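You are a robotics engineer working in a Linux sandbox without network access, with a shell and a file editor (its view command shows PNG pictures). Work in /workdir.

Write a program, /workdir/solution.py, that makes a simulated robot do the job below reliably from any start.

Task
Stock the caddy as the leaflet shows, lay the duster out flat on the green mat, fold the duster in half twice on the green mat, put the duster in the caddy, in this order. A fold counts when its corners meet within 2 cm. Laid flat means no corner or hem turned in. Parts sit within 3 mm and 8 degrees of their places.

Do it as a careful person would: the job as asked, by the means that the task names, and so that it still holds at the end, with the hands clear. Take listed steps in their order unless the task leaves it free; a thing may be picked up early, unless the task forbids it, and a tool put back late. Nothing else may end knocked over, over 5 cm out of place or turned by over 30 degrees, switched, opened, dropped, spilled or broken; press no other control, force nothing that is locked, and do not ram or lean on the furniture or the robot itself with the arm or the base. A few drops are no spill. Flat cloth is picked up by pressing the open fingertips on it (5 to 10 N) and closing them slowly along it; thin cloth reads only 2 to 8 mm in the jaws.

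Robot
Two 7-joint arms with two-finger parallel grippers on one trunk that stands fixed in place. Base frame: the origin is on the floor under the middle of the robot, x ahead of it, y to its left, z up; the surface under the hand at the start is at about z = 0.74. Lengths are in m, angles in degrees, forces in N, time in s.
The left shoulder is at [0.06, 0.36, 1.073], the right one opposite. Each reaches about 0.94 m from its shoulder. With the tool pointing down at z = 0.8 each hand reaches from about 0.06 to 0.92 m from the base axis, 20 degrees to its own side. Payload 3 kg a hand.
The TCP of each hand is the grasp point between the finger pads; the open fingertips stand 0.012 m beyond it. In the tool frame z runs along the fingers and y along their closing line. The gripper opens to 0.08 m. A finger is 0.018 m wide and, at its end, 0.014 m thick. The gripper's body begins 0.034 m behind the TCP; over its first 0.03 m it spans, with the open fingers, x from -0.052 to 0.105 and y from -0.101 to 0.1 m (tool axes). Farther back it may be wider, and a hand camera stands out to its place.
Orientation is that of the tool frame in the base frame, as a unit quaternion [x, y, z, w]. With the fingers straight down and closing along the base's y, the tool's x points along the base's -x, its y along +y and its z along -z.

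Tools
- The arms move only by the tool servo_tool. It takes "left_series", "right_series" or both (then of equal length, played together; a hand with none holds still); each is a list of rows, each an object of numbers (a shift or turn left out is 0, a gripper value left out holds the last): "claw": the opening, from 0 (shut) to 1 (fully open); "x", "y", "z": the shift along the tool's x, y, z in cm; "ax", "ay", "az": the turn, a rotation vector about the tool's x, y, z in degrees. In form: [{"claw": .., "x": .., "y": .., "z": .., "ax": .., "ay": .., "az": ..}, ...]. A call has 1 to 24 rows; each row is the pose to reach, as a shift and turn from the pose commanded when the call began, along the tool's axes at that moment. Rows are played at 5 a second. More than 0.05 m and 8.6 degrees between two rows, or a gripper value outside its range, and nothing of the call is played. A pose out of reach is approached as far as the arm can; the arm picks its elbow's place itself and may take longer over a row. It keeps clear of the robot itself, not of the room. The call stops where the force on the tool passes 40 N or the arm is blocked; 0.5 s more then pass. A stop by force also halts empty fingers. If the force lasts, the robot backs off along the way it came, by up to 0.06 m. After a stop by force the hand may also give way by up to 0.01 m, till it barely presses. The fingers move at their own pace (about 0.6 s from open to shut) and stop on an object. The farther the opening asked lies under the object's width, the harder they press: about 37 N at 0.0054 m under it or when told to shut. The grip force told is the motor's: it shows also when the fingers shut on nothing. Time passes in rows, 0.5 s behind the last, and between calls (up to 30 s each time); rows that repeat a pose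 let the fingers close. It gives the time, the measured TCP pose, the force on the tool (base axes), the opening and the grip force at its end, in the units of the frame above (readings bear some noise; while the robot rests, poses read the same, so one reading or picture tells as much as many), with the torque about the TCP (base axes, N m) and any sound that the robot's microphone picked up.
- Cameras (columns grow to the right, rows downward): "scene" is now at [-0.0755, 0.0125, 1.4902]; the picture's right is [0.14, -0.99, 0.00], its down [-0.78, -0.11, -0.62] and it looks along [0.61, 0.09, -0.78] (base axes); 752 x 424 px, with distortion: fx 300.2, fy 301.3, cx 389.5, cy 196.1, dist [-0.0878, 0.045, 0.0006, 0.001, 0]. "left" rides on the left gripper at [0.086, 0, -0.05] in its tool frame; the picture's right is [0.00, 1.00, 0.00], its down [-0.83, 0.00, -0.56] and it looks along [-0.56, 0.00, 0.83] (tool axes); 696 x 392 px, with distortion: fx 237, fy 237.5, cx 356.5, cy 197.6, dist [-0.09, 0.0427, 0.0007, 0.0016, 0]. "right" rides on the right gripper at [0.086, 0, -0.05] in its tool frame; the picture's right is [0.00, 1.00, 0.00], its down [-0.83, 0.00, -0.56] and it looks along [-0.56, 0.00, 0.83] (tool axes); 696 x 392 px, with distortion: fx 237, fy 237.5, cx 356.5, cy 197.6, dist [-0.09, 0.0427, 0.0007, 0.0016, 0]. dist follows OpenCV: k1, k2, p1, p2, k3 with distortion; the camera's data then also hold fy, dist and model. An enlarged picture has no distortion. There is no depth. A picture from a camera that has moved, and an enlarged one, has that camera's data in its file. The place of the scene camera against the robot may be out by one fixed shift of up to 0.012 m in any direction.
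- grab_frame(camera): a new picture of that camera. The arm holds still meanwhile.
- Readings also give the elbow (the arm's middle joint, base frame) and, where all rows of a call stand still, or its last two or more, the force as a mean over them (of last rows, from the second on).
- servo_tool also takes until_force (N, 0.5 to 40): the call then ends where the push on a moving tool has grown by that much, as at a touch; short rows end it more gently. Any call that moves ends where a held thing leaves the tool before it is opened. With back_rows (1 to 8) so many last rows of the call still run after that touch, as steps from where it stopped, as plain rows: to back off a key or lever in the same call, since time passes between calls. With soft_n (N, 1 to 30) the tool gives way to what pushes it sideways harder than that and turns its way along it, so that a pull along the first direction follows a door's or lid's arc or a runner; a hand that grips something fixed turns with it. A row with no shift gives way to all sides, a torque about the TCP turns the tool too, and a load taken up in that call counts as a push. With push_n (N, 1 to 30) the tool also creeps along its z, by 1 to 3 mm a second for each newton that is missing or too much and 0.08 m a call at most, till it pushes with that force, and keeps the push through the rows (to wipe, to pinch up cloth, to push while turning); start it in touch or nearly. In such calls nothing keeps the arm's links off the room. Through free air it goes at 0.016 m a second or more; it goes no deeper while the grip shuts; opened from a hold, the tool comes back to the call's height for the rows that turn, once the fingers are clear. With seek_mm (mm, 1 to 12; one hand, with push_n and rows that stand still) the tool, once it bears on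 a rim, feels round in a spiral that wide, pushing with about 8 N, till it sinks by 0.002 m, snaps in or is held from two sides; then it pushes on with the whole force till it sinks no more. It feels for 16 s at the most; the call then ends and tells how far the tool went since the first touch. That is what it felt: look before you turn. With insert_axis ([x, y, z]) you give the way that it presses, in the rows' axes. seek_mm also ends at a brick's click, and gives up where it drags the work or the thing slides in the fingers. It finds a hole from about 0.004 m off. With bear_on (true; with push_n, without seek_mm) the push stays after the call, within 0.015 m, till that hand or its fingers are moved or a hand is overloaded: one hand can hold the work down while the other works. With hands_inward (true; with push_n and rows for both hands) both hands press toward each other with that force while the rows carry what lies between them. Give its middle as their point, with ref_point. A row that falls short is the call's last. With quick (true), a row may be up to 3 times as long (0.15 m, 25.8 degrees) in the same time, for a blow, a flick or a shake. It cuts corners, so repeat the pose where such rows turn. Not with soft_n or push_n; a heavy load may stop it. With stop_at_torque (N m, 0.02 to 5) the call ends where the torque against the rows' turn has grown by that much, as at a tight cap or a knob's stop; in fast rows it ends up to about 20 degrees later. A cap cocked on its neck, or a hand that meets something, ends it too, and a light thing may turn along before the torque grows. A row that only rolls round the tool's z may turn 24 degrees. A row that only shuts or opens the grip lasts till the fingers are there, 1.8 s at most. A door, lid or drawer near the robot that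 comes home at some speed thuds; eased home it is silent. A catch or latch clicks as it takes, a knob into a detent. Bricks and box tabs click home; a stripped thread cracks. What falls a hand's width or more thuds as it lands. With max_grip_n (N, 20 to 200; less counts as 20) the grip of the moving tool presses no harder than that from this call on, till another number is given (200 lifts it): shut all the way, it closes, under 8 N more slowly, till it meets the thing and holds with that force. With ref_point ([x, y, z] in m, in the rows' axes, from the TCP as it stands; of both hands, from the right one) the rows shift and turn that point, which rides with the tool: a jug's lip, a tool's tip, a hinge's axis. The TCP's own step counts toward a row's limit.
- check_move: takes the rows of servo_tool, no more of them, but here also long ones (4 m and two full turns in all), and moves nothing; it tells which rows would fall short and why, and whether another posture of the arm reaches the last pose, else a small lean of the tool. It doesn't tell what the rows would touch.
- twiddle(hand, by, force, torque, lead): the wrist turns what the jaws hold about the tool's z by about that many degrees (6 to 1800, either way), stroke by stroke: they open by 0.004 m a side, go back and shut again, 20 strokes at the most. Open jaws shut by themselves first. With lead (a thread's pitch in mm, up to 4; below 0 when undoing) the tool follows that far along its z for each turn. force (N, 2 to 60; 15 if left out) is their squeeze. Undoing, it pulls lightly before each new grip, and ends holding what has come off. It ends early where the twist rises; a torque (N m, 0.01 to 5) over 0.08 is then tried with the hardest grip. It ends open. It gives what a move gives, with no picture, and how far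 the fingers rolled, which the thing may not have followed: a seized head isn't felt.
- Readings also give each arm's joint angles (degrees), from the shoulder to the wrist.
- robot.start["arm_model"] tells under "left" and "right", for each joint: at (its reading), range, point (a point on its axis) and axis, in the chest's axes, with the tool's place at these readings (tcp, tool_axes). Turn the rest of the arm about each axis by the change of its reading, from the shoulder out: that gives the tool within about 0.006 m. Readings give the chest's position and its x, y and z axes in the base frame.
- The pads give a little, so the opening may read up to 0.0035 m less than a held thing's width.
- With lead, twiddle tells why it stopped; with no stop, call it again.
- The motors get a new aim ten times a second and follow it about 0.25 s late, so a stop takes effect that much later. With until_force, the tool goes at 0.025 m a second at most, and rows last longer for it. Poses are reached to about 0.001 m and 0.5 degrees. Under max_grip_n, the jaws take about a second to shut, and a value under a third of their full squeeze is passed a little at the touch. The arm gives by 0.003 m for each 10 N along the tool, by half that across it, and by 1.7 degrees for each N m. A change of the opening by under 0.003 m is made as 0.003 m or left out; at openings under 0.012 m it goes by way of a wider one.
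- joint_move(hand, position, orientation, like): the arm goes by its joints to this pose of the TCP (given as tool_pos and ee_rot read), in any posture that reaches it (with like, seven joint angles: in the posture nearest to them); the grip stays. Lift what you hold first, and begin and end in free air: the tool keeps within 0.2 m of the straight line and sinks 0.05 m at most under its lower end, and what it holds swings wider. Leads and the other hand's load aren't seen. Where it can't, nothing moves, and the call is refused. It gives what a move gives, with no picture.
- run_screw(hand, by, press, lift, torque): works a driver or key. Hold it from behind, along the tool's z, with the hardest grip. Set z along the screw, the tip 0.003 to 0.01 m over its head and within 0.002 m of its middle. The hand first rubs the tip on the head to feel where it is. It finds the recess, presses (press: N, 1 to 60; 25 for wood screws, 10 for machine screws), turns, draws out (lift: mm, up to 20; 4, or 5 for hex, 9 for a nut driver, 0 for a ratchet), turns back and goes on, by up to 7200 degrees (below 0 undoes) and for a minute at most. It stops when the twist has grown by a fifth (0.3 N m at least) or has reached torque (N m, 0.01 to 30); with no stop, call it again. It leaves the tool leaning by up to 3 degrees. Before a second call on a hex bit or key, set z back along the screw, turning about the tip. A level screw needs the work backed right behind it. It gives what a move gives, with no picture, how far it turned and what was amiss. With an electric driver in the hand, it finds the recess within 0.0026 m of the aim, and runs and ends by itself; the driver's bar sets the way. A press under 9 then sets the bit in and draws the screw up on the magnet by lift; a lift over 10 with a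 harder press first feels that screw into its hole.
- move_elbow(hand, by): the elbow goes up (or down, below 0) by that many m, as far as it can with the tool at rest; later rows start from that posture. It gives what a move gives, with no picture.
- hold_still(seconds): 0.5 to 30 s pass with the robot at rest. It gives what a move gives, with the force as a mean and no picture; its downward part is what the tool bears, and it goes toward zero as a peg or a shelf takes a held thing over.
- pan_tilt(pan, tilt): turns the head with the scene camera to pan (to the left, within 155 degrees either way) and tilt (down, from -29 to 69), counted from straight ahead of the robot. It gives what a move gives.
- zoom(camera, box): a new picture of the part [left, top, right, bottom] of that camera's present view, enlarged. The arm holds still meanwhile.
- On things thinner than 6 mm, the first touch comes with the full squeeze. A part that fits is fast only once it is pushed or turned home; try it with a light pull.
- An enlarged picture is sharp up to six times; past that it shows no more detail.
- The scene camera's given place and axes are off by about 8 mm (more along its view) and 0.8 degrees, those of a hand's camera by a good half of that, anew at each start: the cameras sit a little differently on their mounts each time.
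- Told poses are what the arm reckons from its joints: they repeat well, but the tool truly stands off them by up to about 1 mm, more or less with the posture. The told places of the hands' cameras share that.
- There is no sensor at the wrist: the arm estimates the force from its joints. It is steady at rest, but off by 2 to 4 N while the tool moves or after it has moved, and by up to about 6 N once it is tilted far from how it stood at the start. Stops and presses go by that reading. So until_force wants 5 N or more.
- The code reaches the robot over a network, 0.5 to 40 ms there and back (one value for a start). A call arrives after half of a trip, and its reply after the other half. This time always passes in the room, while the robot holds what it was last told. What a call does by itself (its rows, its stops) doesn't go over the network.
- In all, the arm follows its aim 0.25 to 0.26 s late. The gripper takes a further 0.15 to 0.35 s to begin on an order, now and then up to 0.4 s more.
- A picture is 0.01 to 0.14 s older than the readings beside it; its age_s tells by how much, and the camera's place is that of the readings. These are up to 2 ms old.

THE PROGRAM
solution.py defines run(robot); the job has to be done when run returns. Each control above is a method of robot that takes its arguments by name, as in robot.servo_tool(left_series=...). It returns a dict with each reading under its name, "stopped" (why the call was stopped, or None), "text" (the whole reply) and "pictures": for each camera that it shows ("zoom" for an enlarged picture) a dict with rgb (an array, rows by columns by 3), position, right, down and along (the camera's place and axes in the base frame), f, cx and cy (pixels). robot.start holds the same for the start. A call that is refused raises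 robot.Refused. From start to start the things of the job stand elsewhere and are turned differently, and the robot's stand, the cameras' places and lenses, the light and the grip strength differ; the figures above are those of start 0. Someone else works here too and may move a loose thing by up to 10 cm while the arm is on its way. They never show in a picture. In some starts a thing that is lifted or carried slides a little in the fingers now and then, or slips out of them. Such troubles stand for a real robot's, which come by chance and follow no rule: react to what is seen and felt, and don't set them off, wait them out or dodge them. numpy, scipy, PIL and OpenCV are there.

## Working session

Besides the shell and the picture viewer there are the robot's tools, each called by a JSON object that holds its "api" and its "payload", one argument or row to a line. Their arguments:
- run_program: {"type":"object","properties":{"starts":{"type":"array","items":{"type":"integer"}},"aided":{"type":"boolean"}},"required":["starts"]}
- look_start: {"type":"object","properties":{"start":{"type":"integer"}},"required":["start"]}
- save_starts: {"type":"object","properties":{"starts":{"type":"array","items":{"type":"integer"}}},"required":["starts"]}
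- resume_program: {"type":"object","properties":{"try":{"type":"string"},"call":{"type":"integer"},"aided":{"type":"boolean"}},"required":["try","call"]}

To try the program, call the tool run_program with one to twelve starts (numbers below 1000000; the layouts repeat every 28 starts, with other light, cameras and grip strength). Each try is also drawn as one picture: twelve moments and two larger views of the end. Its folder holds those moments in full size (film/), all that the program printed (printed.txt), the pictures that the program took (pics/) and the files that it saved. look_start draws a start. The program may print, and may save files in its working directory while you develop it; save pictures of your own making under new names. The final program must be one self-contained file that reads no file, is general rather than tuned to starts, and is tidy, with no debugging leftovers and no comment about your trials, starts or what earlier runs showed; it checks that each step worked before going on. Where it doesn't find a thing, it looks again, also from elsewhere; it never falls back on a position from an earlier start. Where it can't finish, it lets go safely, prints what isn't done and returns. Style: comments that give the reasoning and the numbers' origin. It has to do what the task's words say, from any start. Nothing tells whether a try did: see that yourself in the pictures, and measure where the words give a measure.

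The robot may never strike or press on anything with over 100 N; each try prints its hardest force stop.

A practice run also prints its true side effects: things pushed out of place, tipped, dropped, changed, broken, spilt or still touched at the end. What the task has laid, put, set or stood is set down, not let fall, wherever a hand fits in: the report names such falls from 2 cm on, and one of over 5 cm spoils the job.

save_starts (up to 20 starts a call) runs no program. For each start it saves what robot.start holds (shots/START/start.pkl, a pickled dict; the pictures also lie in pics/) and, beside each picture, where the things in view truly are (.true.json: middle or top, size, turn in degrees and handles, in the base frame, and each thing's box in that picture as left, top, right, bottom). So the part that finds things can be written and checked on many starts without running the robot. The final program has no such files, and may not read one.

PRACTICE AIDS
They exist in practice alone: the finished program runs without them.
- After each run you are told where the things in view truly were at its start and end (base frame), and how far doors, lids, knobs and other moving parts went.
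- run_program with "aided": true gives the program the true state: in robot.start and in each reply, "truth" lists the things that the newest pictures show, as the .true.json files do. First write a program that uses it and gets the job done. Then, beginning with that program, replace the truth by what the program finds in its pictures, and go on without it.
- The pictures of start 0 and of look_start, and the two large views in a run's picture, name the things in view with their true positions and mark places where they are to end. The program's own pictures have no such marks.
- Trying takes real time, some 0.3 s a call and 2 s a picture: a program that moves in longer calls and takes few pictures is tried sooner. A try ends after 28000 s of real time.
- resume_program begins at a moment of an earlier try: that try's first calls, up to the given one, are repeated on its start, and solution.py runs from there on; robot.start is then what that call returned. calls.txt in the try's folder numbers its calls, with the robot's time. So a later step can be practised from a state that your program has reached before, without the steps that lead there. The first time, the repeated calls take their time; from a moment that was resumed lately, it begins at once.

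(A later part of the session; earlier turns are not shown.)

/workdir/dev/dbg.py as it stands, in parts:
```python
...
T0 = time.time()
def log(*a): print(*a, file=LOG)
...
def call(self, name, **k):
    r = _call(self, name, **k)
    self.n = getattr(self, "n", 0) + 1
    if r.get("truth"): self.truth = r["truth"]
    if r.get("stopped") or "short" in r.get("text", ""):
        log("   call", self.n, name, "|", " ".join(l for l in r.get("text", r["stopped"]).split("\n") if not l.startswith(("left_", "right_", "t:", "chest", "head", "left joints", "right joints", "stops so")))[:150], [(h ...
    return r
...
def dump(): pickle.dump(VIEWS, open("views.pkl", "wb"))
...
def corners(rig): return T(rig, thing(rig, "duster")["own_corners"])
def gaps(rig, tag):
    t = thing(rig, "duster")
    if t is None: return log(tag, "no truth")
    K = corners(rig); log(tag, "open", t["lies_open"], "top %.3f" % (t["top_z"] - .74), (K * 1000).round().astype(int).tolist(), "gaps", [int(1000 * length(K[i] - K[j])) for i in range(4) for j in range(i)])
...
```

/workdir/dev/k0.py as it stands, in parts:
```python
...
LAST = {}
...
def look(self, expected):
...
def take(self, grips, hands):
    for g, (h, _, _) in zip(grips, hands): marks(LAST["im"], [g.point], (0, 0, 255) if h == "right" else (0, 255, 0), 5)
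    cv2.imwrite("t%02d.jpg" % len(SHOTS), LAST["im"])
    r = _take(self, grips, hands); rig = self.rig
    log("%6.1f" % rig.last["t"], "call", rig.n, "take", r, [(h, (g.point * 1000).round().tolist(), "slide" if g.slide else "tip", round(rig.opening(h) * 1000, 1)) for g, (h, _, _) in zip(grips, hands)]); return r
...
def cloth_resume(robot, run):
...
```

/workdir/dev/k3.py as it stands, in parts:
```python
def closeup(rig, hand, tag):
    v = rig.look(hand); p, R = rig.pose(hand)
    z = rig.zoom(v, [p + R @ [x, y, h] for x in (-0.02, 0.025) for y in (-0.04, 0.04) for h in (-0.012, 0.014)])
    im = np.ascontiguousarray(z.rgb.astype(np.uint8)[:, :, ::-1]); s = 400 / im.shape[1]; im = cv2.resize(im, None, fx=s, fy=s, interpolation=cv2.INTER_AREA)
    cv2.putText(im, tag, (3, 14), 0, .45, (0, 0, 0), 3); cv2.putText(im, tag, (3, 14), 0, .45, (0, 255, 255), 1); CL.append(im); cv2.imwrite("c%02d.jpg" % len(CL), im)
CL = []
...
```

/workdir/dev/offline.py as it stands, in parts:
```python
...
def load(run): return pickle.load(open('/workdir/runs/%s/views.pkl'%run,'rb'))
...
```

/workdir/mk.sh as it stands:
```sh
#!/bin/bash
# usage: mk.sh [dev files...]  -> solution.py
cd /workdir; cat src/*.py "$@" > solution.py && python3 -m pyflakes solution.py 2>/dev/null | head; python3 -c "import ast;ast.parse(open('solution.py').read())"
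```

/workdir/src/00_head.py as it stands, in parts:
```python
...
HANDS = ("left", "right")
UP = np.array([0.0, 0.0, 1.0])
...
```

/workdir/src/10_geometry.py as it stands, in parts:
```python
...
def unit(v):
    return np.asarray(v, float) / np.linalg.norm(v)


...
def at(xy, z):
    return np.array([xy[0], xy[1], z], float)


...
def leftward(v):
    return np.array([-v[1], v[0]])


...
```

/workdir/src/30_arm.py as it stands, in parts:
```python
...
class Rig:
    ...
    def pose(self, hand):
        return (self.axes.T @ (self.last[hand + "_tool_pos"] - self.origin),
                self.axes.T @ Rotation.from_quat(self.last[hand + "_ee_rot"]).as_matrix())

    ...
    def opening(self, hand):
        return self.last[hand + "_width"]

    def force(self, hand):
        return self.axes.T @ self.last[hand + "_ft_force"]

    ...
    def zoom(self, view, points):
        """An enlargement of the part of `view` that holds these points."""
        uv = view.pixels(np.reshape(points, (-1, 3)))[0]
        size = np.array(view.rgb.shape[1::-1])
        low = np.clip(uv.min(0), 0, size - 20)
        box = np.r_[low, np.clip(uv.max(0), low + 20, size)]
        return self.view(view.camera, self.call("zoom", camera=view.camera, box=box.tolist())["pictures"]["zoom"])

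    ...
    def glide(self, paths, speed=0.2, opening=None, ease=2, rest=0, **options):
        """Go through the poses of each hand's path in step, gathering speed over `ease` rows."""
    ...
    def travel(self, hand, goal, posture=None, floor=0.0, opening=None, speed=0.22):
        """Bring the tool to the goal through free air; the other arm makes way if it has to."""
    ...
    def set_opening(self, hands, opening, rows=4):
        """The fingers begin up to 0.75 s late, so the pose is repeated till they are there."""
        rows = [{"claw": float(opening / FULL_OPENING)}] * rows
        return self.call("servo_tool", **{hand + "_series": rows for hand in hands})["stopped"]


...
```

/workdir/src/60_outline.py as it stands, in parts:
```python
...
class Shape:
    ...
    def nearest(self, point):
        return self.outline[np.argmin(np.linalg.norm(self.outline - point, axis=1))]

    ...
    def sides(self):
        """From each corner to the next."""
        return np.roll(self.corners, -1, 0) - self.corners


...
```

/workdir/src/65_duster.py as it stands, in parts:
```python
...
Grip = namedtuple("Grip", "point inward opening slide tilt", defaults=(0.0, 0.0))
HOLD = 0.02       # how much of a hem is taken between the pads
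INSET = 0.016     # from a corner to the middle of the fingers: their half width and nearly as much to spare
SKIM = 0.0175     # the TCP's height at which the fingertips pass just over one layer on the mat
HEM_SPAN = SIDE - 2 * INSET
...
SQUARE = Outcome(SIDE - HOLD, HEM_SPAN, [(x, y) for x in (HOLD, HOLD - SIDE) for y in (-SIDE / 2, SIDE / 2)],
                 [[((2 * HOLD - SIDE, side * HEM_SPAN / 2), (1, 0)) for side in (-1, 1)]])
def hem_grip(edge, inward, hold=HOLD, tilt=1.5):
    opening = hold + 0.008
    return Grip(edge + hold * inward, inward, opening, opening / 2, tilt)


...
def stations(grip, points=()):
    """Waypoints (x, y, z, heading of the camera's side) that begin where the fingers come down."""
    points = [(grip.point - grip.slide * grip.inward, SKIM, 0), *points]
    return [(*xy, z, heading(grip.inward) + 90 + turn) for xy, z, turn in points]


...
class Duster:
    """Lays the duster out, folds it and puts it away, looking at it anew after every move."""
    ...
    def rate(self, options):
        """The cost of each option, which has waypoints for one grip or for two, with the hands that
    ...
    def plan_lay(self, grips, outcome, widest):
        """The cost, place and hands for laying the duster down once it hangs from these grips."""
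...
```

```bash
cd /workdir && cat > dev/kc.py <<'EOF'
CL = []
def closeup(rig, hand, tag, wide=0.05):
    v = rig.look(hand); p, R = rig.pose(hand)
    z = rig.zoom(v, [p + R @ [x, y, h] for x in (-0.03, 0.03) for y in (-wide, wide) for h in (-0.012, 0.016)])
    im = np.ascontiguousarray(z.rgb.astype(np.uint8)[:, :, ::-1]); im = cv2.resize(im, (400, 260), interpolation=cv2.INTER_AREA)
    cv2.putText(im, tag, (3, 14), 0, .45, (0, 0, 0), 3); cv2.putText(im, tag, (3, 14), 0, .45, (0, 255, 255), 1); CL.append(im); cv2.imwrite("c%02d.jpg" % len(CL), im)
def both(rig, tag, hands=HANDS):
    for h in hands: closeup(rig, h, h[0] + " " + tag + " w%.1f z%.1f" % (1000 * rig.opening(h), 1000 * rig.pose(h)[0][2]))
    gaps(rig, "   " + tag + " " + str([(rig.pose(h)[0] * 1000).round().astype(int).tolist() for h in hands]))
def far_grips(d, hold=HOLD, inset=INSET, tilt=1.5):
    shape = d.shape; sides = shape.sides(); k = int(np.argmax([(shape.corners[i] + shape.corners[i - 3])[0] for i in range(4)])); along = unit(sides[k])
    return [hem_grip(shape.nearest(shape.corners[i] + sign * inset * along), leftward(along), hold, tilt) for i, sign in ((k, 1), (k - 3, -1))]
EOF
cat > dev/k4.py <<'EOF'
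def run(robot):
    try:
        rig, s = cloth_resume(robot, "032_start14"); d = Duster(rig, s); d.look([0, 0])
        for trial in range(2):
            grips = far_grips(d); cost, place, hands = d.plan_lay(grips, SQUARE, HEM_SPAN + 0.002)
            if not d.take(grips, hands): d.look([0, 0]); continue
            both(rig, "pinched")
            st = lambda a, b: {h: path[a:b] for h, path, _ in hands}
            rig.glide(st(1, 4), 0.15, ease=4, rest=4); rig.glide(st(4, 5), 0.012, ease=1, until_force=5); both(rig, "high")
            rig.glide(st(5, -1), 0.11, ease=3); both(rig, "low")
            rig.set_opening(HANDS, 0.03 if trial == 0 else 0.013); both(rig, "open")
            rig.glide(st(-1, None), 0.06, ease=1); both(rig, "stroked")
            rig.glide({h: [(rig.pose(h)[0] + 0.02 * UP, rig.pose(h)[1])] for h in HANDS}, 0.06, ease=1); both(rig, "risen")
            rig.glide({h: [(rig.pose(h)[0] + 0.08 * UP, rig.pose(h)[1])] for h in HANDS}, 0.15, ease=1)
            d.look([0, 0])
    except Unfinished as e: log("UNFINISHED", e); print(e)
    finally: dump(); log("real %.0f" % (time.time() - T0))
EOF
cat > dev/cm.py <<'EOF'
import sys,glob,cv2,numpy as np
fs=sorted(glob.glob('/workdir/runs/%s/c[0-9][0-9].jpg'%sys.argv[1])); c=int(sys.argv[2]); 
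if len(sys.argv)>3: fs=eval('fs['+sys.argv[3]+']')
ims=[cv2.imread(f) for f in fs]
while len(ims)%c: ims.append(0*ims[0])
cv2.imwrite('/workdir/view/m.png',np.vstack([np.hstack(ims[i:i+c]) for i in range(0,len(ims),c)]))
EOF
./mk.sh dev/dbg.py dev/k0.py dev/kc.py dev/k4.py
```

```text
(no output)
```

{"api": "resume_program", "payload": {
  "try": "032_start14",
  "call": 92,
  "aided": true
}}

```text
start 14: the program ran to its end; ended at 341 s after 67 calls; force stops 0; side effects: none; picture: runs/033_start14/film.png
truly, at the start (base frame, m): graphite tube middle [0.66, 0.592, 0.767], turned -173.0 degrees; brass slide middle [0.458, 0.623, 0.77], turned -165.0 degrees; fret oil bottle middle [0.521, 0.616, 0.777], turned 9.0 degrees; string wax stick middle [0.66, 0.635, 0.774], turned -116.0 degrees; guitar polish bottle middle [0.664, 0.446, 0.785], turned -166.0 degrees; soundhole humidifier middle [0.707, 0.603, 0.777], turned 29.0 degrees; duster middle [0.775, 0.093, 0.754], its own corners [[0.725, 0.155, 0.741], [0.673, 0.104, 0.752], [0.881, 0.059, 0.741], [0.804, 0.184, 0.742]], 36% lying open; green mat top [0.487, 0.167, 0.742], turned 90.0 degrees; caddy top [0.472, 0.473, 0.746], turned 90.0 degrees; thumb nut middle [0.635, -0.21, 0.886], turned -90.0 degrees; burnt valve middle [0.635, -0.172, 0.829], turned -90.0 degrees; retainer bar middle [0.635, -0.21, 0.874], turned -90.0 degrees; burnt valve middle [0.635, -0.248, 0.829], turned -90.0 degrees; pickup cover middle [0.467, 0.818, 0.751], turned -90.0 degrees; amplifier chassis middle [0.67, -0.21, 0.815], turned -90.0 degrees
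truly, at the end (base frame, m): graphite tube middle [0.66, 0.592, 0.767], turned -173.0 degrees; brass slide middle [0.458, 0.623, 0.77], turned -165.0 degrees; fret oil bottle middle [0.521, 0.616, 0.777], turned 9.0 degrees; string wax stick middle [0.66, 0.635, 0.774], turned -116.0 degrees; guitar polish bottle middle [0.664, 0.446, 0.785], turned -166.0 degrees; soundhole humidifier middle [0.707, 0.603, 0.777], turned 29.0 degrees; duster middle [0.49, 0.178, 0.744], its own corners [[0.385, 0.316, 0.75], [0.351, 0.073, 0.749], [0.573, 0.038, 0.743], [0.622, 0.278, 0.757]], 93% lying open; green mat top [0.487, 0.167, 0.742], turned 90.0 degrees; caddy top [0.472, 0.473, 0.746], turned 90.0 degrees; caddy middle [0.497, 0.473, 0.755], turned -90.0 degrees
```

```bash
cd /workdir && cut -c1-220 runs/033_start14/log.txt; python3 dev/cm.py 033_start14 4
```

```text
 240.2 call 4 LOOK area 0.984 mid [-12.   8.] sides [247. 248. 229. 245.] short [10.  6.  9. 14.] real 634
        truth open 0.93 top 0.017 [[126, 104, 17], [83, -137, 4], [-155, -81, 11], [-89, 143, 3]] gaps [244, 335, 244, 218, 329, 233]
        plan 2 span 0.217->0.220 SQUARE cost 0.0 (168, [0.0, 0.009], 0.1) cpu 5.7
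        pinch right True w 1.6 z 15.1 F [ 1. -0.  1.] open 28
        pinch left True w 1.8 z 15.5 F [1. 0. 3.] open 28
 272.4 call 15 take True [('right', [64.0, -118.0], 'slide', 1.6), ('left', [108.0, 95.0], 'slide', 1.8)]
   pinched [[108, 96, 15], [64, -117, 15]] open 0.88 top 0.016 [[110, 104, 13], [60, -135, 12], [-155, -81, 11], [-89, 143, 3]] gaps [243, 322, 221, 203, 316, 233]
   high [[193, 80, 310], [148, -135, 310]] open 0.09 top 0.310 [[195, 87, 307], [145, -153, 307], [124, -134, 60], [210, 87, 71]] gaps [244, 339, 248, 236, 342, 237]
   low [[-80, 139, 18], [-126, -78, 17]] open 0.92 top 0.017 [[-78, 147, 15], [-129, -96, 14], [108, -128, 3], [134, 113, 17]] gaps [248, 332, 239, 214, 335, 243]
   open [[-80, 139, 18], [-125, -78, 17]] open 0.95 top 0.020 [[-91, 146, 20], [-138, -95, 9], [108, -128, 3], [134, 113, 17]] gaps [245, 339, 248, 227, 342, 243]
   stroked [[-105, 143, 17], [-150, -71, 18]] open 0.97 top 0.017 [[-104, 147, 3], [-138, -95, 8], [108, -128, 3], [134, 113, 17]] gaps [244, 347, 248, 240, 342, 243]
   risen [[-105, 143, 38], [-150, -71, 37]] open 0.97 top 0.017 [[-102, 148, 10], [-138, -95, 9], [108, -128, 3], [134, 113, 17]] gaps [245, 347, 248, 238, 342, 243]
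 297.9 call 51 LOOK area 1.019 mid [ 6. 10.] sides [249. 249. 243. 249.] short [ 3.  9. 13.  7.] real 815
        truth open 0.97 top 0.017 [[-102, 148, 10], [-138, -95, 9], [108, -128, 3], [134, 113, 17]] gaps [245, 347, 248, 238, 342, 243]
        plan 2 span 0.219->0.220 SQUARE cost 5.0 (168, [0.0, 0.009], 0.1) cpu 4.7
        pinch right False w 0.6 z 15.1 F [1. 1. 2.] open 28
        let go span 0.220 [('right', 0.6, [94.0, -109.0, 15.0]), ('left', 27.8, [134.0, 106.0, 33.0])]
 330.7 call 62 take False [('right', [94.0, -109.0], 'slide', 29.6), ('left', [121.0, 108.0], 'slide', 30.9)]
 340.8 call 67 LOOK area 0.979 mid [ 1. 13.] sides [225. 250. 245. 250.] short [ 4. 29. 11.  5.] real 901
        truth open 0.93 top 0.017 [[-102, 148, 10], [-137, -95, 9], [85, -130, 3], [135, 109, 17]] gaps [245, 335, 224, 240, 339, 245]
real 901
```

View /workdir/view/m.png

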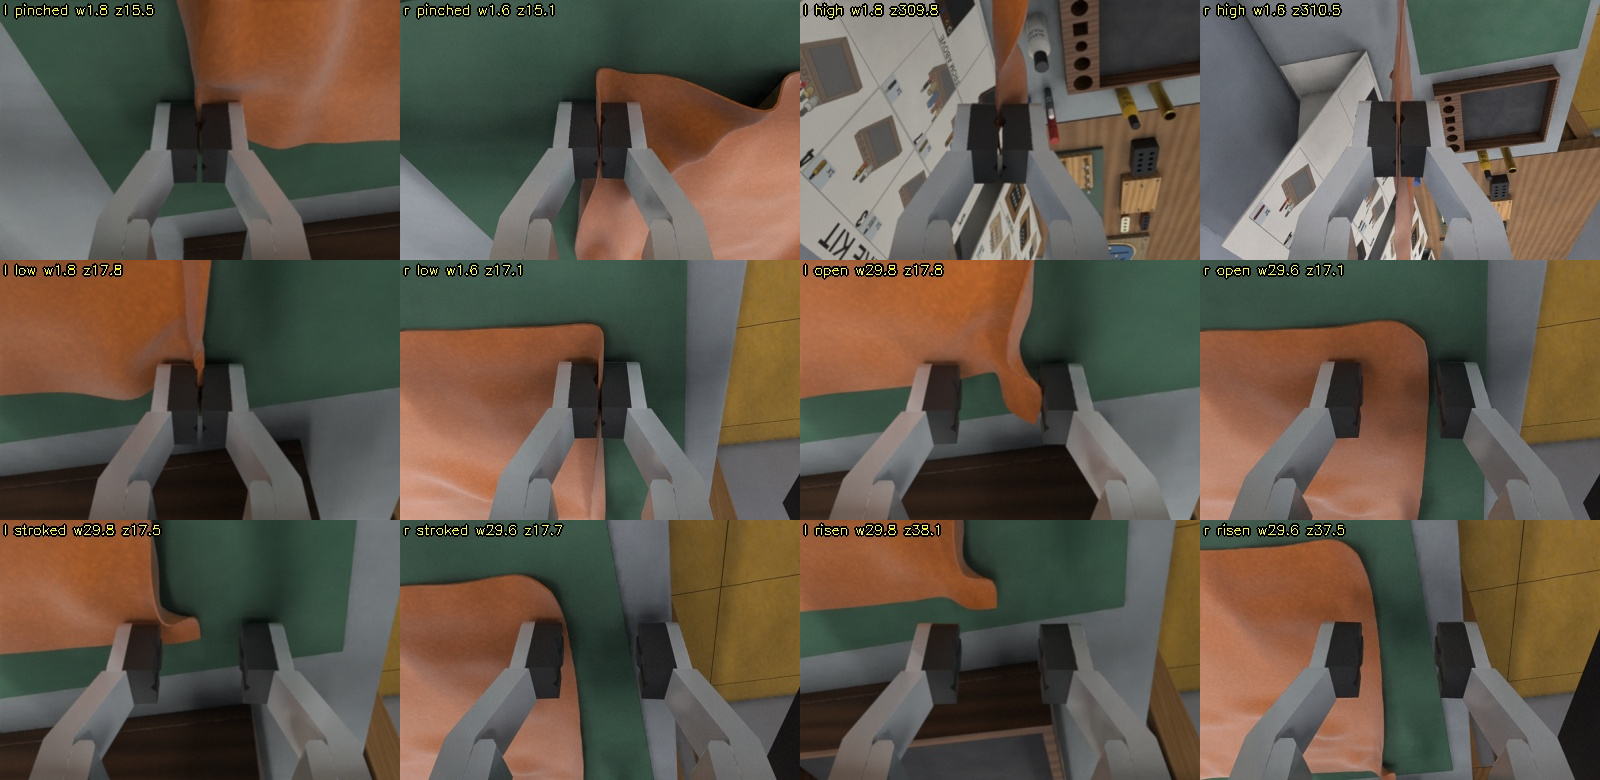

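```bash
cd /workdir && grep -n "zoom" runs/033_start14/calls.txt | tail -5; cat > dev/k5.py <<'EOF'
def run(robot):
    try:
        rig, s = cloth_resume(robot, "032_start14"); d = Duster(rig, s); d.look([0, 0]); K = LAST["K"]
        for k, kind in ((3, "press"), (0, "long"), (1, "rub"), (3, "rub")):
            K = corners(rig); out = unit(K[k, :2] - K[:, :2].mean(0)); c = K[k, :2]
            g = Grip(c - 0.05 * out, -out, 0.0)
            cost, picks = d.rate([[stations(g, [(c + 0.02 * out, SKIM, 0)])]]); hand, path, q = picks[0][0]; R = path[0][1]
            rig.travel(hand, (at(g.point, 0.07), R), q, opening=0.0); rig.glide({hand: [(at(g.point, SKIM + 0.002), R)]}, 0.05)
            both(rig, "%d %s before" % (k, kind), [hand])
            if kind == "rub":
                rig.glide({hand: [(at(g.point, 0.0155), R)]}, 0.02); rig.glide({hand: [(at(c + 0.02 * out, 0.0155), R)]}, 0.03); log(rig.force(hand))
            else:
                rig.glide({hand: [(at(c - 0.006 * out, SKIM), R)]}, 0.04); rig.glide({hand: [(at(c - 0.006 * out, 0.0125), R)]}, 0.01, rest=2); log(rig.force(hand))
                if kind == "long": rig.call("hold_still", seconds=8)
            both(rig, "down", [hand])
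            p = rig.pose(hand)[0]; rig.glide({hand: [(at(p, 0.04), R)]}, 0.03); both(rig, "up", [hand])
            rig.call("hold_still", seconds=3); both(rig, "later", [hand]); rig.glide({hand: [(at(p, 0.12), R)]}, 0.1)
        d.look([0, 0])
    except Unfinished as e: log("UNFINISHED", e); print(e)
    finally: dump(); log("real %.0f" % (time.time() - T0))
EOF
./mk.sh dev/dbg.py dev/k0.py dev/kc.py dev/k5.py; sed -n '140,146p' runs/033_start14/calls.txt
```

```text
132:132 286.8 s zoom
135:135 287.7 s zoom
137:137 287.8 s zoom
143:143 298.0 s zoom
159:159 340.9 s zoom
140 295.6 s servo_tool
141 297.9 s servo_tool
142 297.9 s grab_frame
143 298.0 s zoom
144 308.3 s servo_tool
145 309.3 s servo_tool
146 311.6 s servo_tool
```

{"api": "resume_program", "payload": {
  "try": "033_start14",
  "call": 143,
  "aided": true
}}

```text
start 14: the program ran to its end; ended at 401 s after 72 calls; force stops 0; side effects: none; picture: runs/034_start14/film.png
truly, at the start (base frame, m): graphite tube middle [0.66, 0.592, 0.767], turned -173.0 degrees; brass slide middle [0.458, 0.623, 0.77], turned -165.0 degrees; fret oil bottle middle [0.521, 0.616, 0.777], turned 9.0 degrees; string wax stick middle [0.66, 0.635, 0.774], turned -116.0 degrees; guitar polish bottle middle [0.664, 0.446, 0.785], turned -166.0 degrees; soundhole humidifier middle [0.707, 0.603, 0.777], turned 29.0 degrees; duster middle [0.775, 0.093, 0.754], its own corners [[0.725, 0.155, 0.741], [0.673, 0.104, 0.752], [0.881, 0.059, 0.741], [0.804, 0.184, 0.742]], 36% lying open; green mat top [0.487, 0.167, 0.742], turned 90.0 degrees; caddy top [0.472, 0.473, 0.746], turned 90.0 degrees; thumb nut middle [0.635, -0.21, 0.886], turned -90.0 degrees; burnt valve middle [0.635, -0.172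, 0.829], turned -90.0 degrees; retainer bar middle [0.635, -0.21, 0.874], turned -90.0 degrees; burnt valve middle [0.635, -0.248, 0.829], turned -90.0 degrees; pickup cover middle [0.467, 0.818, 0.751], turned -90.0 degrees; amplifier chassis middle [0.67, -0.21, 0.815], turned -90.0 degrees
truly, at the end (base frame, m): graphite tube middle [0.66, 0.592, 0.767], turned -173.0 degrees; brass slide middle [0.458, 0.623, 0.77], turned -165.0 degrees; fret oil bottle middle [0.521, 0.616, 0.777], turned 9.0 degrees; string wax stick middle [0.66, 0.635, 0.774], turned -116.0 degrees; guitar polish bottle middle [0.664, 0.446, 0.785], turned -166.0 degrees; soundhole humidifier middle [0.707, 0.603, 0.777], turned 29.0 degrees; duster middle [0.489, 0.177, 0.743], its own corners [[0.381, 0.318, 0.747], [0.346, 0.068, 0.75], [0.589, 0.038, 0.743], [0.629, 0.286, 0.754]], 98% lying open; green mat top [0.487, 0.167, 0.742], turned 90.0 degrees; caddy top [0.472, 0.473, 0.746], turned 90.0 degrees; thumb nut middle [0.635, -0.21, 0.886], turned -90.0 degrees; burnt valve middle [0.635, -0.172, 0.829], turned -90.0 degrees; retainer bar middle [0.635, -0.21, 0.874], turned -90.0 degrees
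```

```bash
cd /workdir && cut -c1-220 runs/034_start14/log.txt; python3 dev/cm.py 034_start14 4
```

```text
 300.2 call 4 LOOK area 1.017 mid [ 6. 10.] sides [249. 249. 243. 248.] short [ 3.  9. 13.  7.] real 117
        truth open 0.97 top 0.017 [[-102, 148, 10], [-138, -95, 9], [108, -128, 3], [134, 113, 17]] gaps [245, 347, 248, 238, 342, 243]
   3 press before [[94, 83, 19]] open 0.97 top 0.017 [[-102, 148, 10], [-138, -95, 9], [108, -128, 3], [134, 113, 17]] gaps [245, 347, 248, 238, 342, 243]
[-1.3024 -0.8966  7.2   ]
   down [[129, 110, 15]] open 0.97 top 0.014 [[-102, 148, 10], [-138, -95, 9], [108, -128, 3], [149, 117, 2]] gaps [245, 347, 248, 252, 356, 249]
   up [[129, 109, 37]] open 0.97 top 0.014 [[-102, 148, 10], [-138, -95, 9], [108, -128, 3], [143, 116, 13]] gaps [245, 347, 248, 246, 351, 247]
   later [[130, 109, 37]] open 0.97 top 0.014 [[-102, 148, 10], [-138, -95, 9], [108, -128, 3], [143, 116, 13]] gaps [245, 347, 248, 246, 351, 247]
   0 long before [[-73, 108, 19]] open 0.97 top 0.014 [[-102, 148, 10], [-138, -95, 9], [108, -128, 3], [143, 116, 13]] gaps [245, 347, 248, 246, 351, 247]
[1.2011 0.3968 3.1   ]
   down [[-98, 144, 15]] open 0.98 top 0.013 [[-102, 151, 2], [-138, -95, 9], [108, -128, 3], [143, 116, 13]] gaps [248, 349, 248, 247, 351, 247]
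   up [[-98, 144, 37]] open 0.98 top 0.013 [[-102, 151, 4], [-138, -95, 9], [108, -128, 3], [143, 116, 13]] gaps [248, 349, 248, 247, 351, 247]
   later [[-98, 144, 37]] open 0.98 top 0.013 [[-102, 151, 4], [-138, -95, 9], [108, -128, 3], [143, 116, 13]] gaps [248, 349, 248, 247, 351, 247]
   1 rub before [[-98, -65, 19]] open 0.98 top 0.013 [[-102, 151, 4], [-138, -95, 9], [108, -128, 3], [143, 116, 13]] gaps [248, 349, 248, 247, 351, 247]
[ 0.7995 -0.2021  0.5   ]
   down [[-154, -107, 16]] open 0.99 top 0.013 [[-123, 138, 6], [-165, -115, 3], [86, -144, 3], [122, 100, 13]] gaps [256, 351, 252, 248, 357, 246]
   up [[-154, -107, 39]] open 0.98 top 0.013 [[-122, 138, 7], [-162, -113, 10], [86, -144, 3], [122, 100, 13]] gaps [254, 351, 250, 247, 354, 246]
   later [[-154, -107, 39]] open 0.98 top 0.013 [[-122, 138, 7], [-162, -113, 10], [86, -144, 3], [122, 100, 13]] gaps [254, 351, 250, 247, 354, 246]
   3 rub before [[82, 71, 19]] open 0.98 top 0.013 [[-122, 138, 7], [-162, -113, 10], [86, -144, 3], [122, 100, 13]] gaps [254, 351, 250, 247, 354, 246]
[ 1.9976 -0.9053 -1.1   ]
   down [[138, 112, 16]] open 0.98 top 0.014 [[-106, 150, 7], [-142, -100, 10], [101, -130, 3], [149, 119, 2]] gaps [252, 348, 244, 256, 364, 254]
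   up [[138, 111, 40]] open 0.98 top 0.014 [[-106, 150, 7], [-142, -100, 10], [101, -130, 3], [142, 117, 14]] gaps [252, 348, 244, 250, 357, 251]
   later [[138, 111, 39]] open 0.98 top 0.014 [[-106, 150, 7], [-142, -100, 10], [101, -130, 3], [142, 117, 14]] gaps [252, 348, 244, 250, 357, 251]
 400.9 call 72 LOOK area 1.041 mid [2. 9.] sides [245. 255. 254. 255.] short [ 2. 15.  3.  6.] real 305
        truth open 0.98 top 0.014 [[-106, 150, 7], [-142, -100, 10], [101, -130, 3], [142, 117, 14]] gaps [252, 348, 244, 250, 357, 251]
real 305
```

View /workdir/view/m.png

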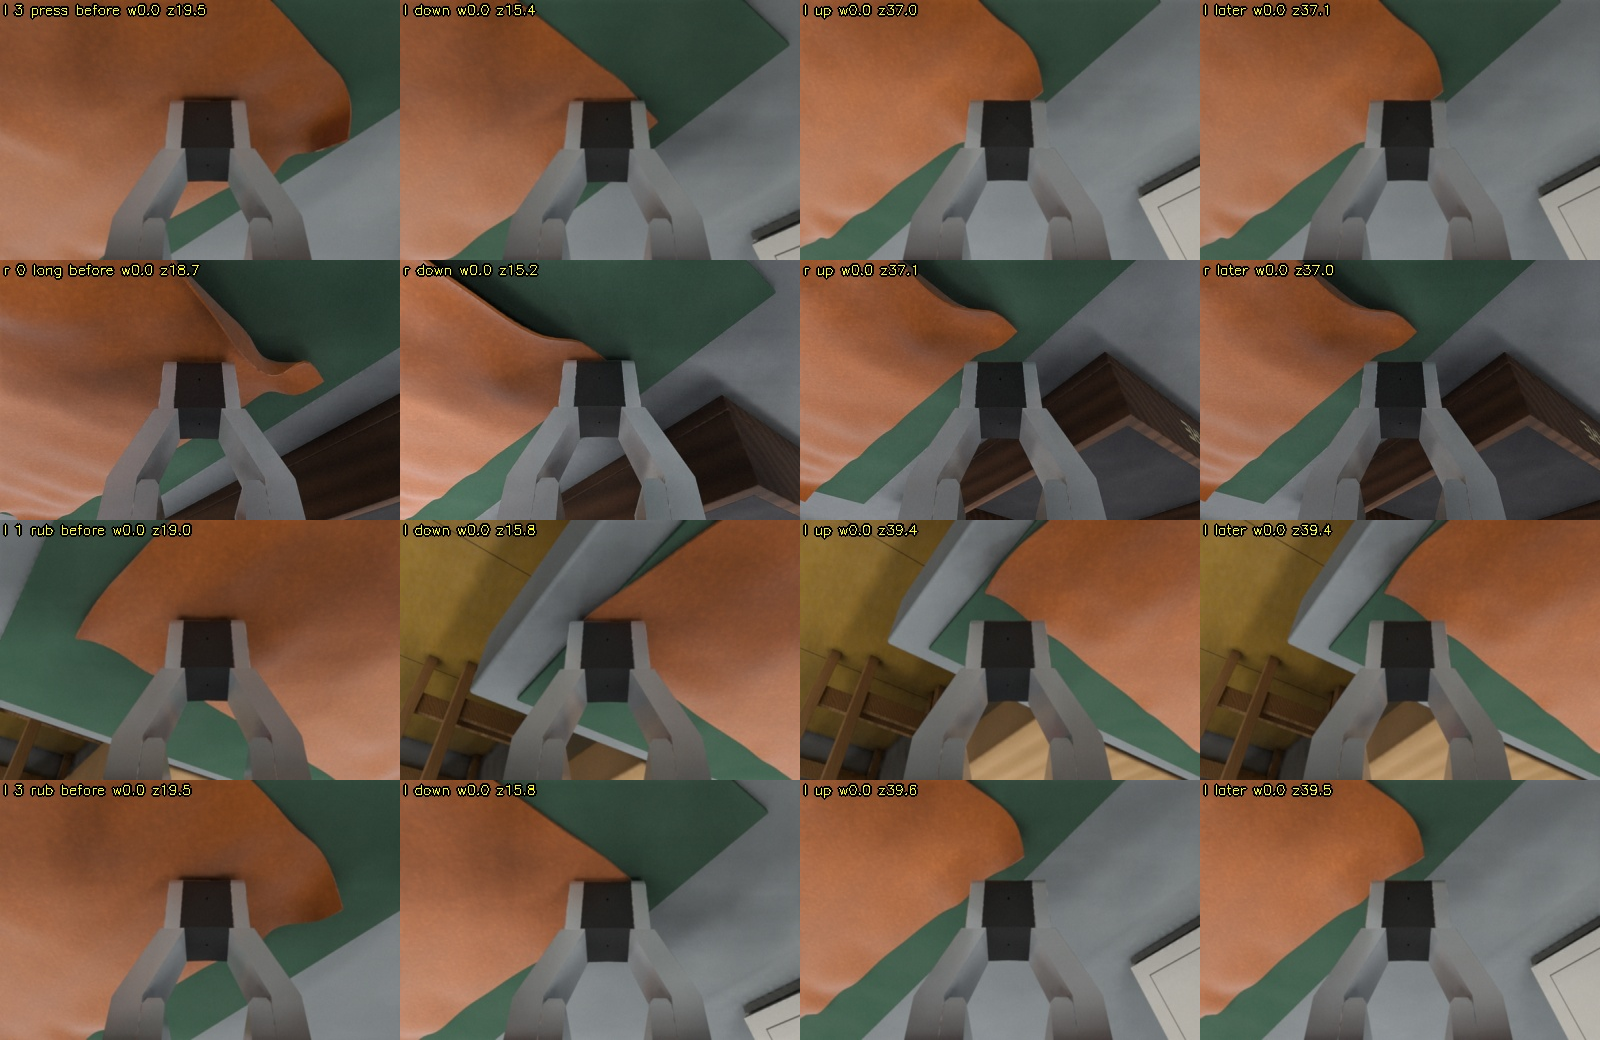

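```bash
cd /workdir && python3 - <<'EOF'
import pickle,numpy as np
for n in (19,23):
    V=pickle.load(open('runs/032_start%d/views.pkl'%n,'rb')); prev=None
    print(n)
    for v in V:
        L=v['last']
        if L['t']==prev: continue
        prev=L['t']
        P=[((np.array(L[h+'_tool_pos'])-v['origin'])@v['axes']*1000).round().astype(int).tolist() for h in ('left','right')]
        print('%6.1f'%L['t'],v['camera'],P[0],np.round(L['left_joint angles']).astype(int).tolist(),P[1],np.round(L['right_joint angles']).astype(int).tolist())
EOF
```

```text
19
   0.0 scene [382, 361, 312] [1, -41, -2, 159, -1, 62, 1] [602, -30, 334] [27, 15, 5, 98, -2, 67, 32]
   8.8 left [-21, -16, 283] [28, -4, 15, 130, 1, 53, -24] [-213, -755, 360] [-27, -33, -34, 141, -19, 68, 16]
  11.0 left [-122, -157, 118] [41, 22, 19, 126, -13, 34, 5] [-212, -755, 360] [-27, -33, -34, 141, -19, 68, 16]
  14.0 left [-19, -17, 286] [26, -4, 21, 131, -16, 53, -84] [-212, -755, 360] [-27, -33, -34, 141, -19, 68, 16]
  16.9 left [-145, -130, 116] [30, 19, 30, 133, -19, 31, -140] [-212, -755, 360] [-27, -33, -34, 141, -19, 68, 16]
  19.5 left [41, 92, 284] [6, -6, 23, 132, 3, 53, -189] [-212, -755, 360] [-27, -33, -34, 141, -19, 68, 16]
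  22.2 left [89, 300, 341] [-5, -24, 10, 149, 4, 33, -177] [-210, -739, 360] [-27, -33, -34, 141, -19, 68, 16]
  35.0 right [-206, 706, 361] [-77, -28, 11, 142, 6, 65, -5] [-21, -105, 285] [34, -14, 3, 141, 1, 53, -28]
  37.8 right [-206, 705, 361] [-77, -28, 11, 142, 6, 65, -5] [139, 157, 117] [44, 50, 3, 75, -3, 55, -18]
  41.9 right [-206, 706, 360] [-77, -28, 11, 142, 6, 65, -5] [-22, 16, 287] [39, 0, 13, 125, -18, 56, -78]
  44.9 right [-206, 706, 360] [-77, -28, 11, 142, 6, 65, -5] [115, 129, 117] [30, 44, 20, 88, -18, 51, -160]
  46.8 right [-205, 706, 360] [-77, -28, 11, 142, 6, 65, -5] [40, 147, 284] [30, 26, 26, 93, -12, 64, -156]
  49.6 right [-205, 705, 360] [-77, -28, 11, 142, 6, 65, -5] [221, -35, 341] [15, 15, 17, 105, -16, 40, -155]
  85.6 right [-206, 706, 360] [-77, -28, 11, 142, 6, 65, -5] [52, -30, 342] [40, 6, -8, 108, 21, 77, 55]
 144.1 right [-206, 706, 360] [-104, -33, 34, 141, 19, 68, -16] [-31, 32, 341] [53, 3, 4, 113, -21, 75, -56]
 211.4 right [-207, 706, 360] [-63, -28, -2, 142, -1, 65, 1] [-59, 7, 341] [43, -12, 12, 134, -23, 53, -97]
 277.1 right [-207, 705, 359] [-46, -29, -17, 142, -9, 66, 8] [-58, 7, 341] [18, -15, 36, 134, -15, 51, -103]
 341.0 left [-43, -53, 342] [24, -4, 32, 121, -21, 68, -70] [-212, -740, 360] [-94, -30, 26, 141, 14, 67, -12]
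 419.7 left [32, 51, 341] [48, -8, -18, 128, 22, 62, 79] [-207, -739, 363] [-20, -35, -38, 140, -23, 70, 20]
 452.3 right [-206, 705, 361] [-63, -28, -1, 142, -1, 65, 1] [-62, 52, 340] [52, -8, 6, 130, -24, 48, -108]
 492.3 right [-205, 705, 360] [-62, -27, -2, 142, -2, 66, 2] [-64, 50, 341] [51, -9, 7, 131, -24, 48, -108]
 563.1 right [-209, 706, 360] [-78, -28, 12, 142, 6, 66, -6] [-59, 7, 342] [44, -12, 11, 133, -23, 54, -97]
23
   0.0 scene [69, 780, 241] [-90, -14, 1, 149, 0, 45, -89] [409, 33, 321] [42, -3, 7, 124, 0, 59, 48]
  10.8 left [20, -15, 284] [-26, -22, 48, 142, 20, 55, -107] [-215, -925, 360] [-17, -38, -42, 141, -26, 71, 22]
  13.2 left [-137, -158, 118] [-48, -6, 103, 156, 15, 23, -74] [-215, -925, 360] [-17, -38, -42, 141, -26, 71, 22]
  16.2 left [21, -18, 286] [-50, -22, 70, 131, 16, 72, -30] [-215, -925, 360] [-17, -38, -42, 141, -26, 71, 22]
  19.3 left [-115, -128, 117] [-39, -38, 96, 152, 63, 44, 38] [-215, -925, 360] [-17, -38, -42, 141, -26, 71, 22]
  21.7 left [-40, 92, 283] [-39, -46, 48, 155, 36, 66, 16] [-215, -925, 360] [-17, -38, -42, 141, -26, 71, 22]
  25.4 left [135, 358, 343] [-77, 5, 49, 113, 18, 70, 70] [-205, -938, 360] [-17, -38, -42, 141, -26, 71, 22]
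  35.2 right [-209, 507, 359] [-90, -30, 23, 142, 12, 66, -10] [-47, -48, 284] [49, 15, 10, 106, -3, 59, 75]
  37.2 right [-209, 506, 359] [-90, -30, 23, 142, 12, 66, -10] [-112, -145, 117] [49, 14, 9, 137, -5, 29, 77]
  40.2 right [-209, 507, 359] [-90, -30, 23, 142, 12, 66, -10] [13, 24, 285] [48, 50, 19, 48, -14, 99, 2]
  43.2 right [-208, 506, 359] [-90, -30, 23, 142, 12, 66, -10] [-144, -127, 117] [25, 18, 36, 136, -20, 31, -58]
  45.8 right [-209, 507, 359] [-90, -30, 23, 142, 12, 66, -10] [33, 86, 284] [45, 54, 29, 46, -24, 84, -69]
  48.6 right [-209, 506, 359] [-90, -30, 23, 142, 12, 66, -10] [220, -19, 342] [32, 48, 26, 53, -38, 70, -122]
 112.0 right [-209, 508, 357] [-63, -27, -2, 142, -1, 65, 0] [53, -50, 341] [22, 30, 31, 81, 6, 77, 78]
 147.8 right [-209, 507, 362] [-64, -27, -1, 142, -1, 66, 1] [66, -46, 342] [22, 33, 31, 76, 5, 79, 78]
 222.6 right [-208, 508, 360] [-94, -30, 26, 141, 14, 67, -12] [52, -23, 342] [27, 33, 28, 74, 7, 79, 80]
 266.2 right [-209, 507, 360] [-94, -30, 25, 142, 14, 67, -12] [40, 27, 341] [37, 48, 26, 48, 2, 94, 71]
 326.3 right [-209, 507, 359] [-101, -32, 31, 141, 18, 68, -15] [53, -22, 341] [30, 33, 24, 74, 9, 80, 78]
 407.2 right [-208, 507, 361] [-69, -28, 4, 142, 2, 65, -2] [-25, 49, 340] [58, 34, 13, 70, -29, 82, -76]
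 445.0 right [-209, 506, 361] [-64, -28, -1, 142, -1, 65, 1] [-30, 51, 341] [58, 34, 13, 71, -29, 82, -76]
 505.2 right [-209, 506, 360] [-48, -29, -16, 142, -8, 66, 7] [-44, 51, 342] [62, 37, 10, 64, -26, 90, -62]
 551.0 right [-210, 507, 359] [-90, -30, 22, 142, 12, 66, -10] [-43, 48, 342] [60, 36, 12, 65, -27, 89, -62]
```

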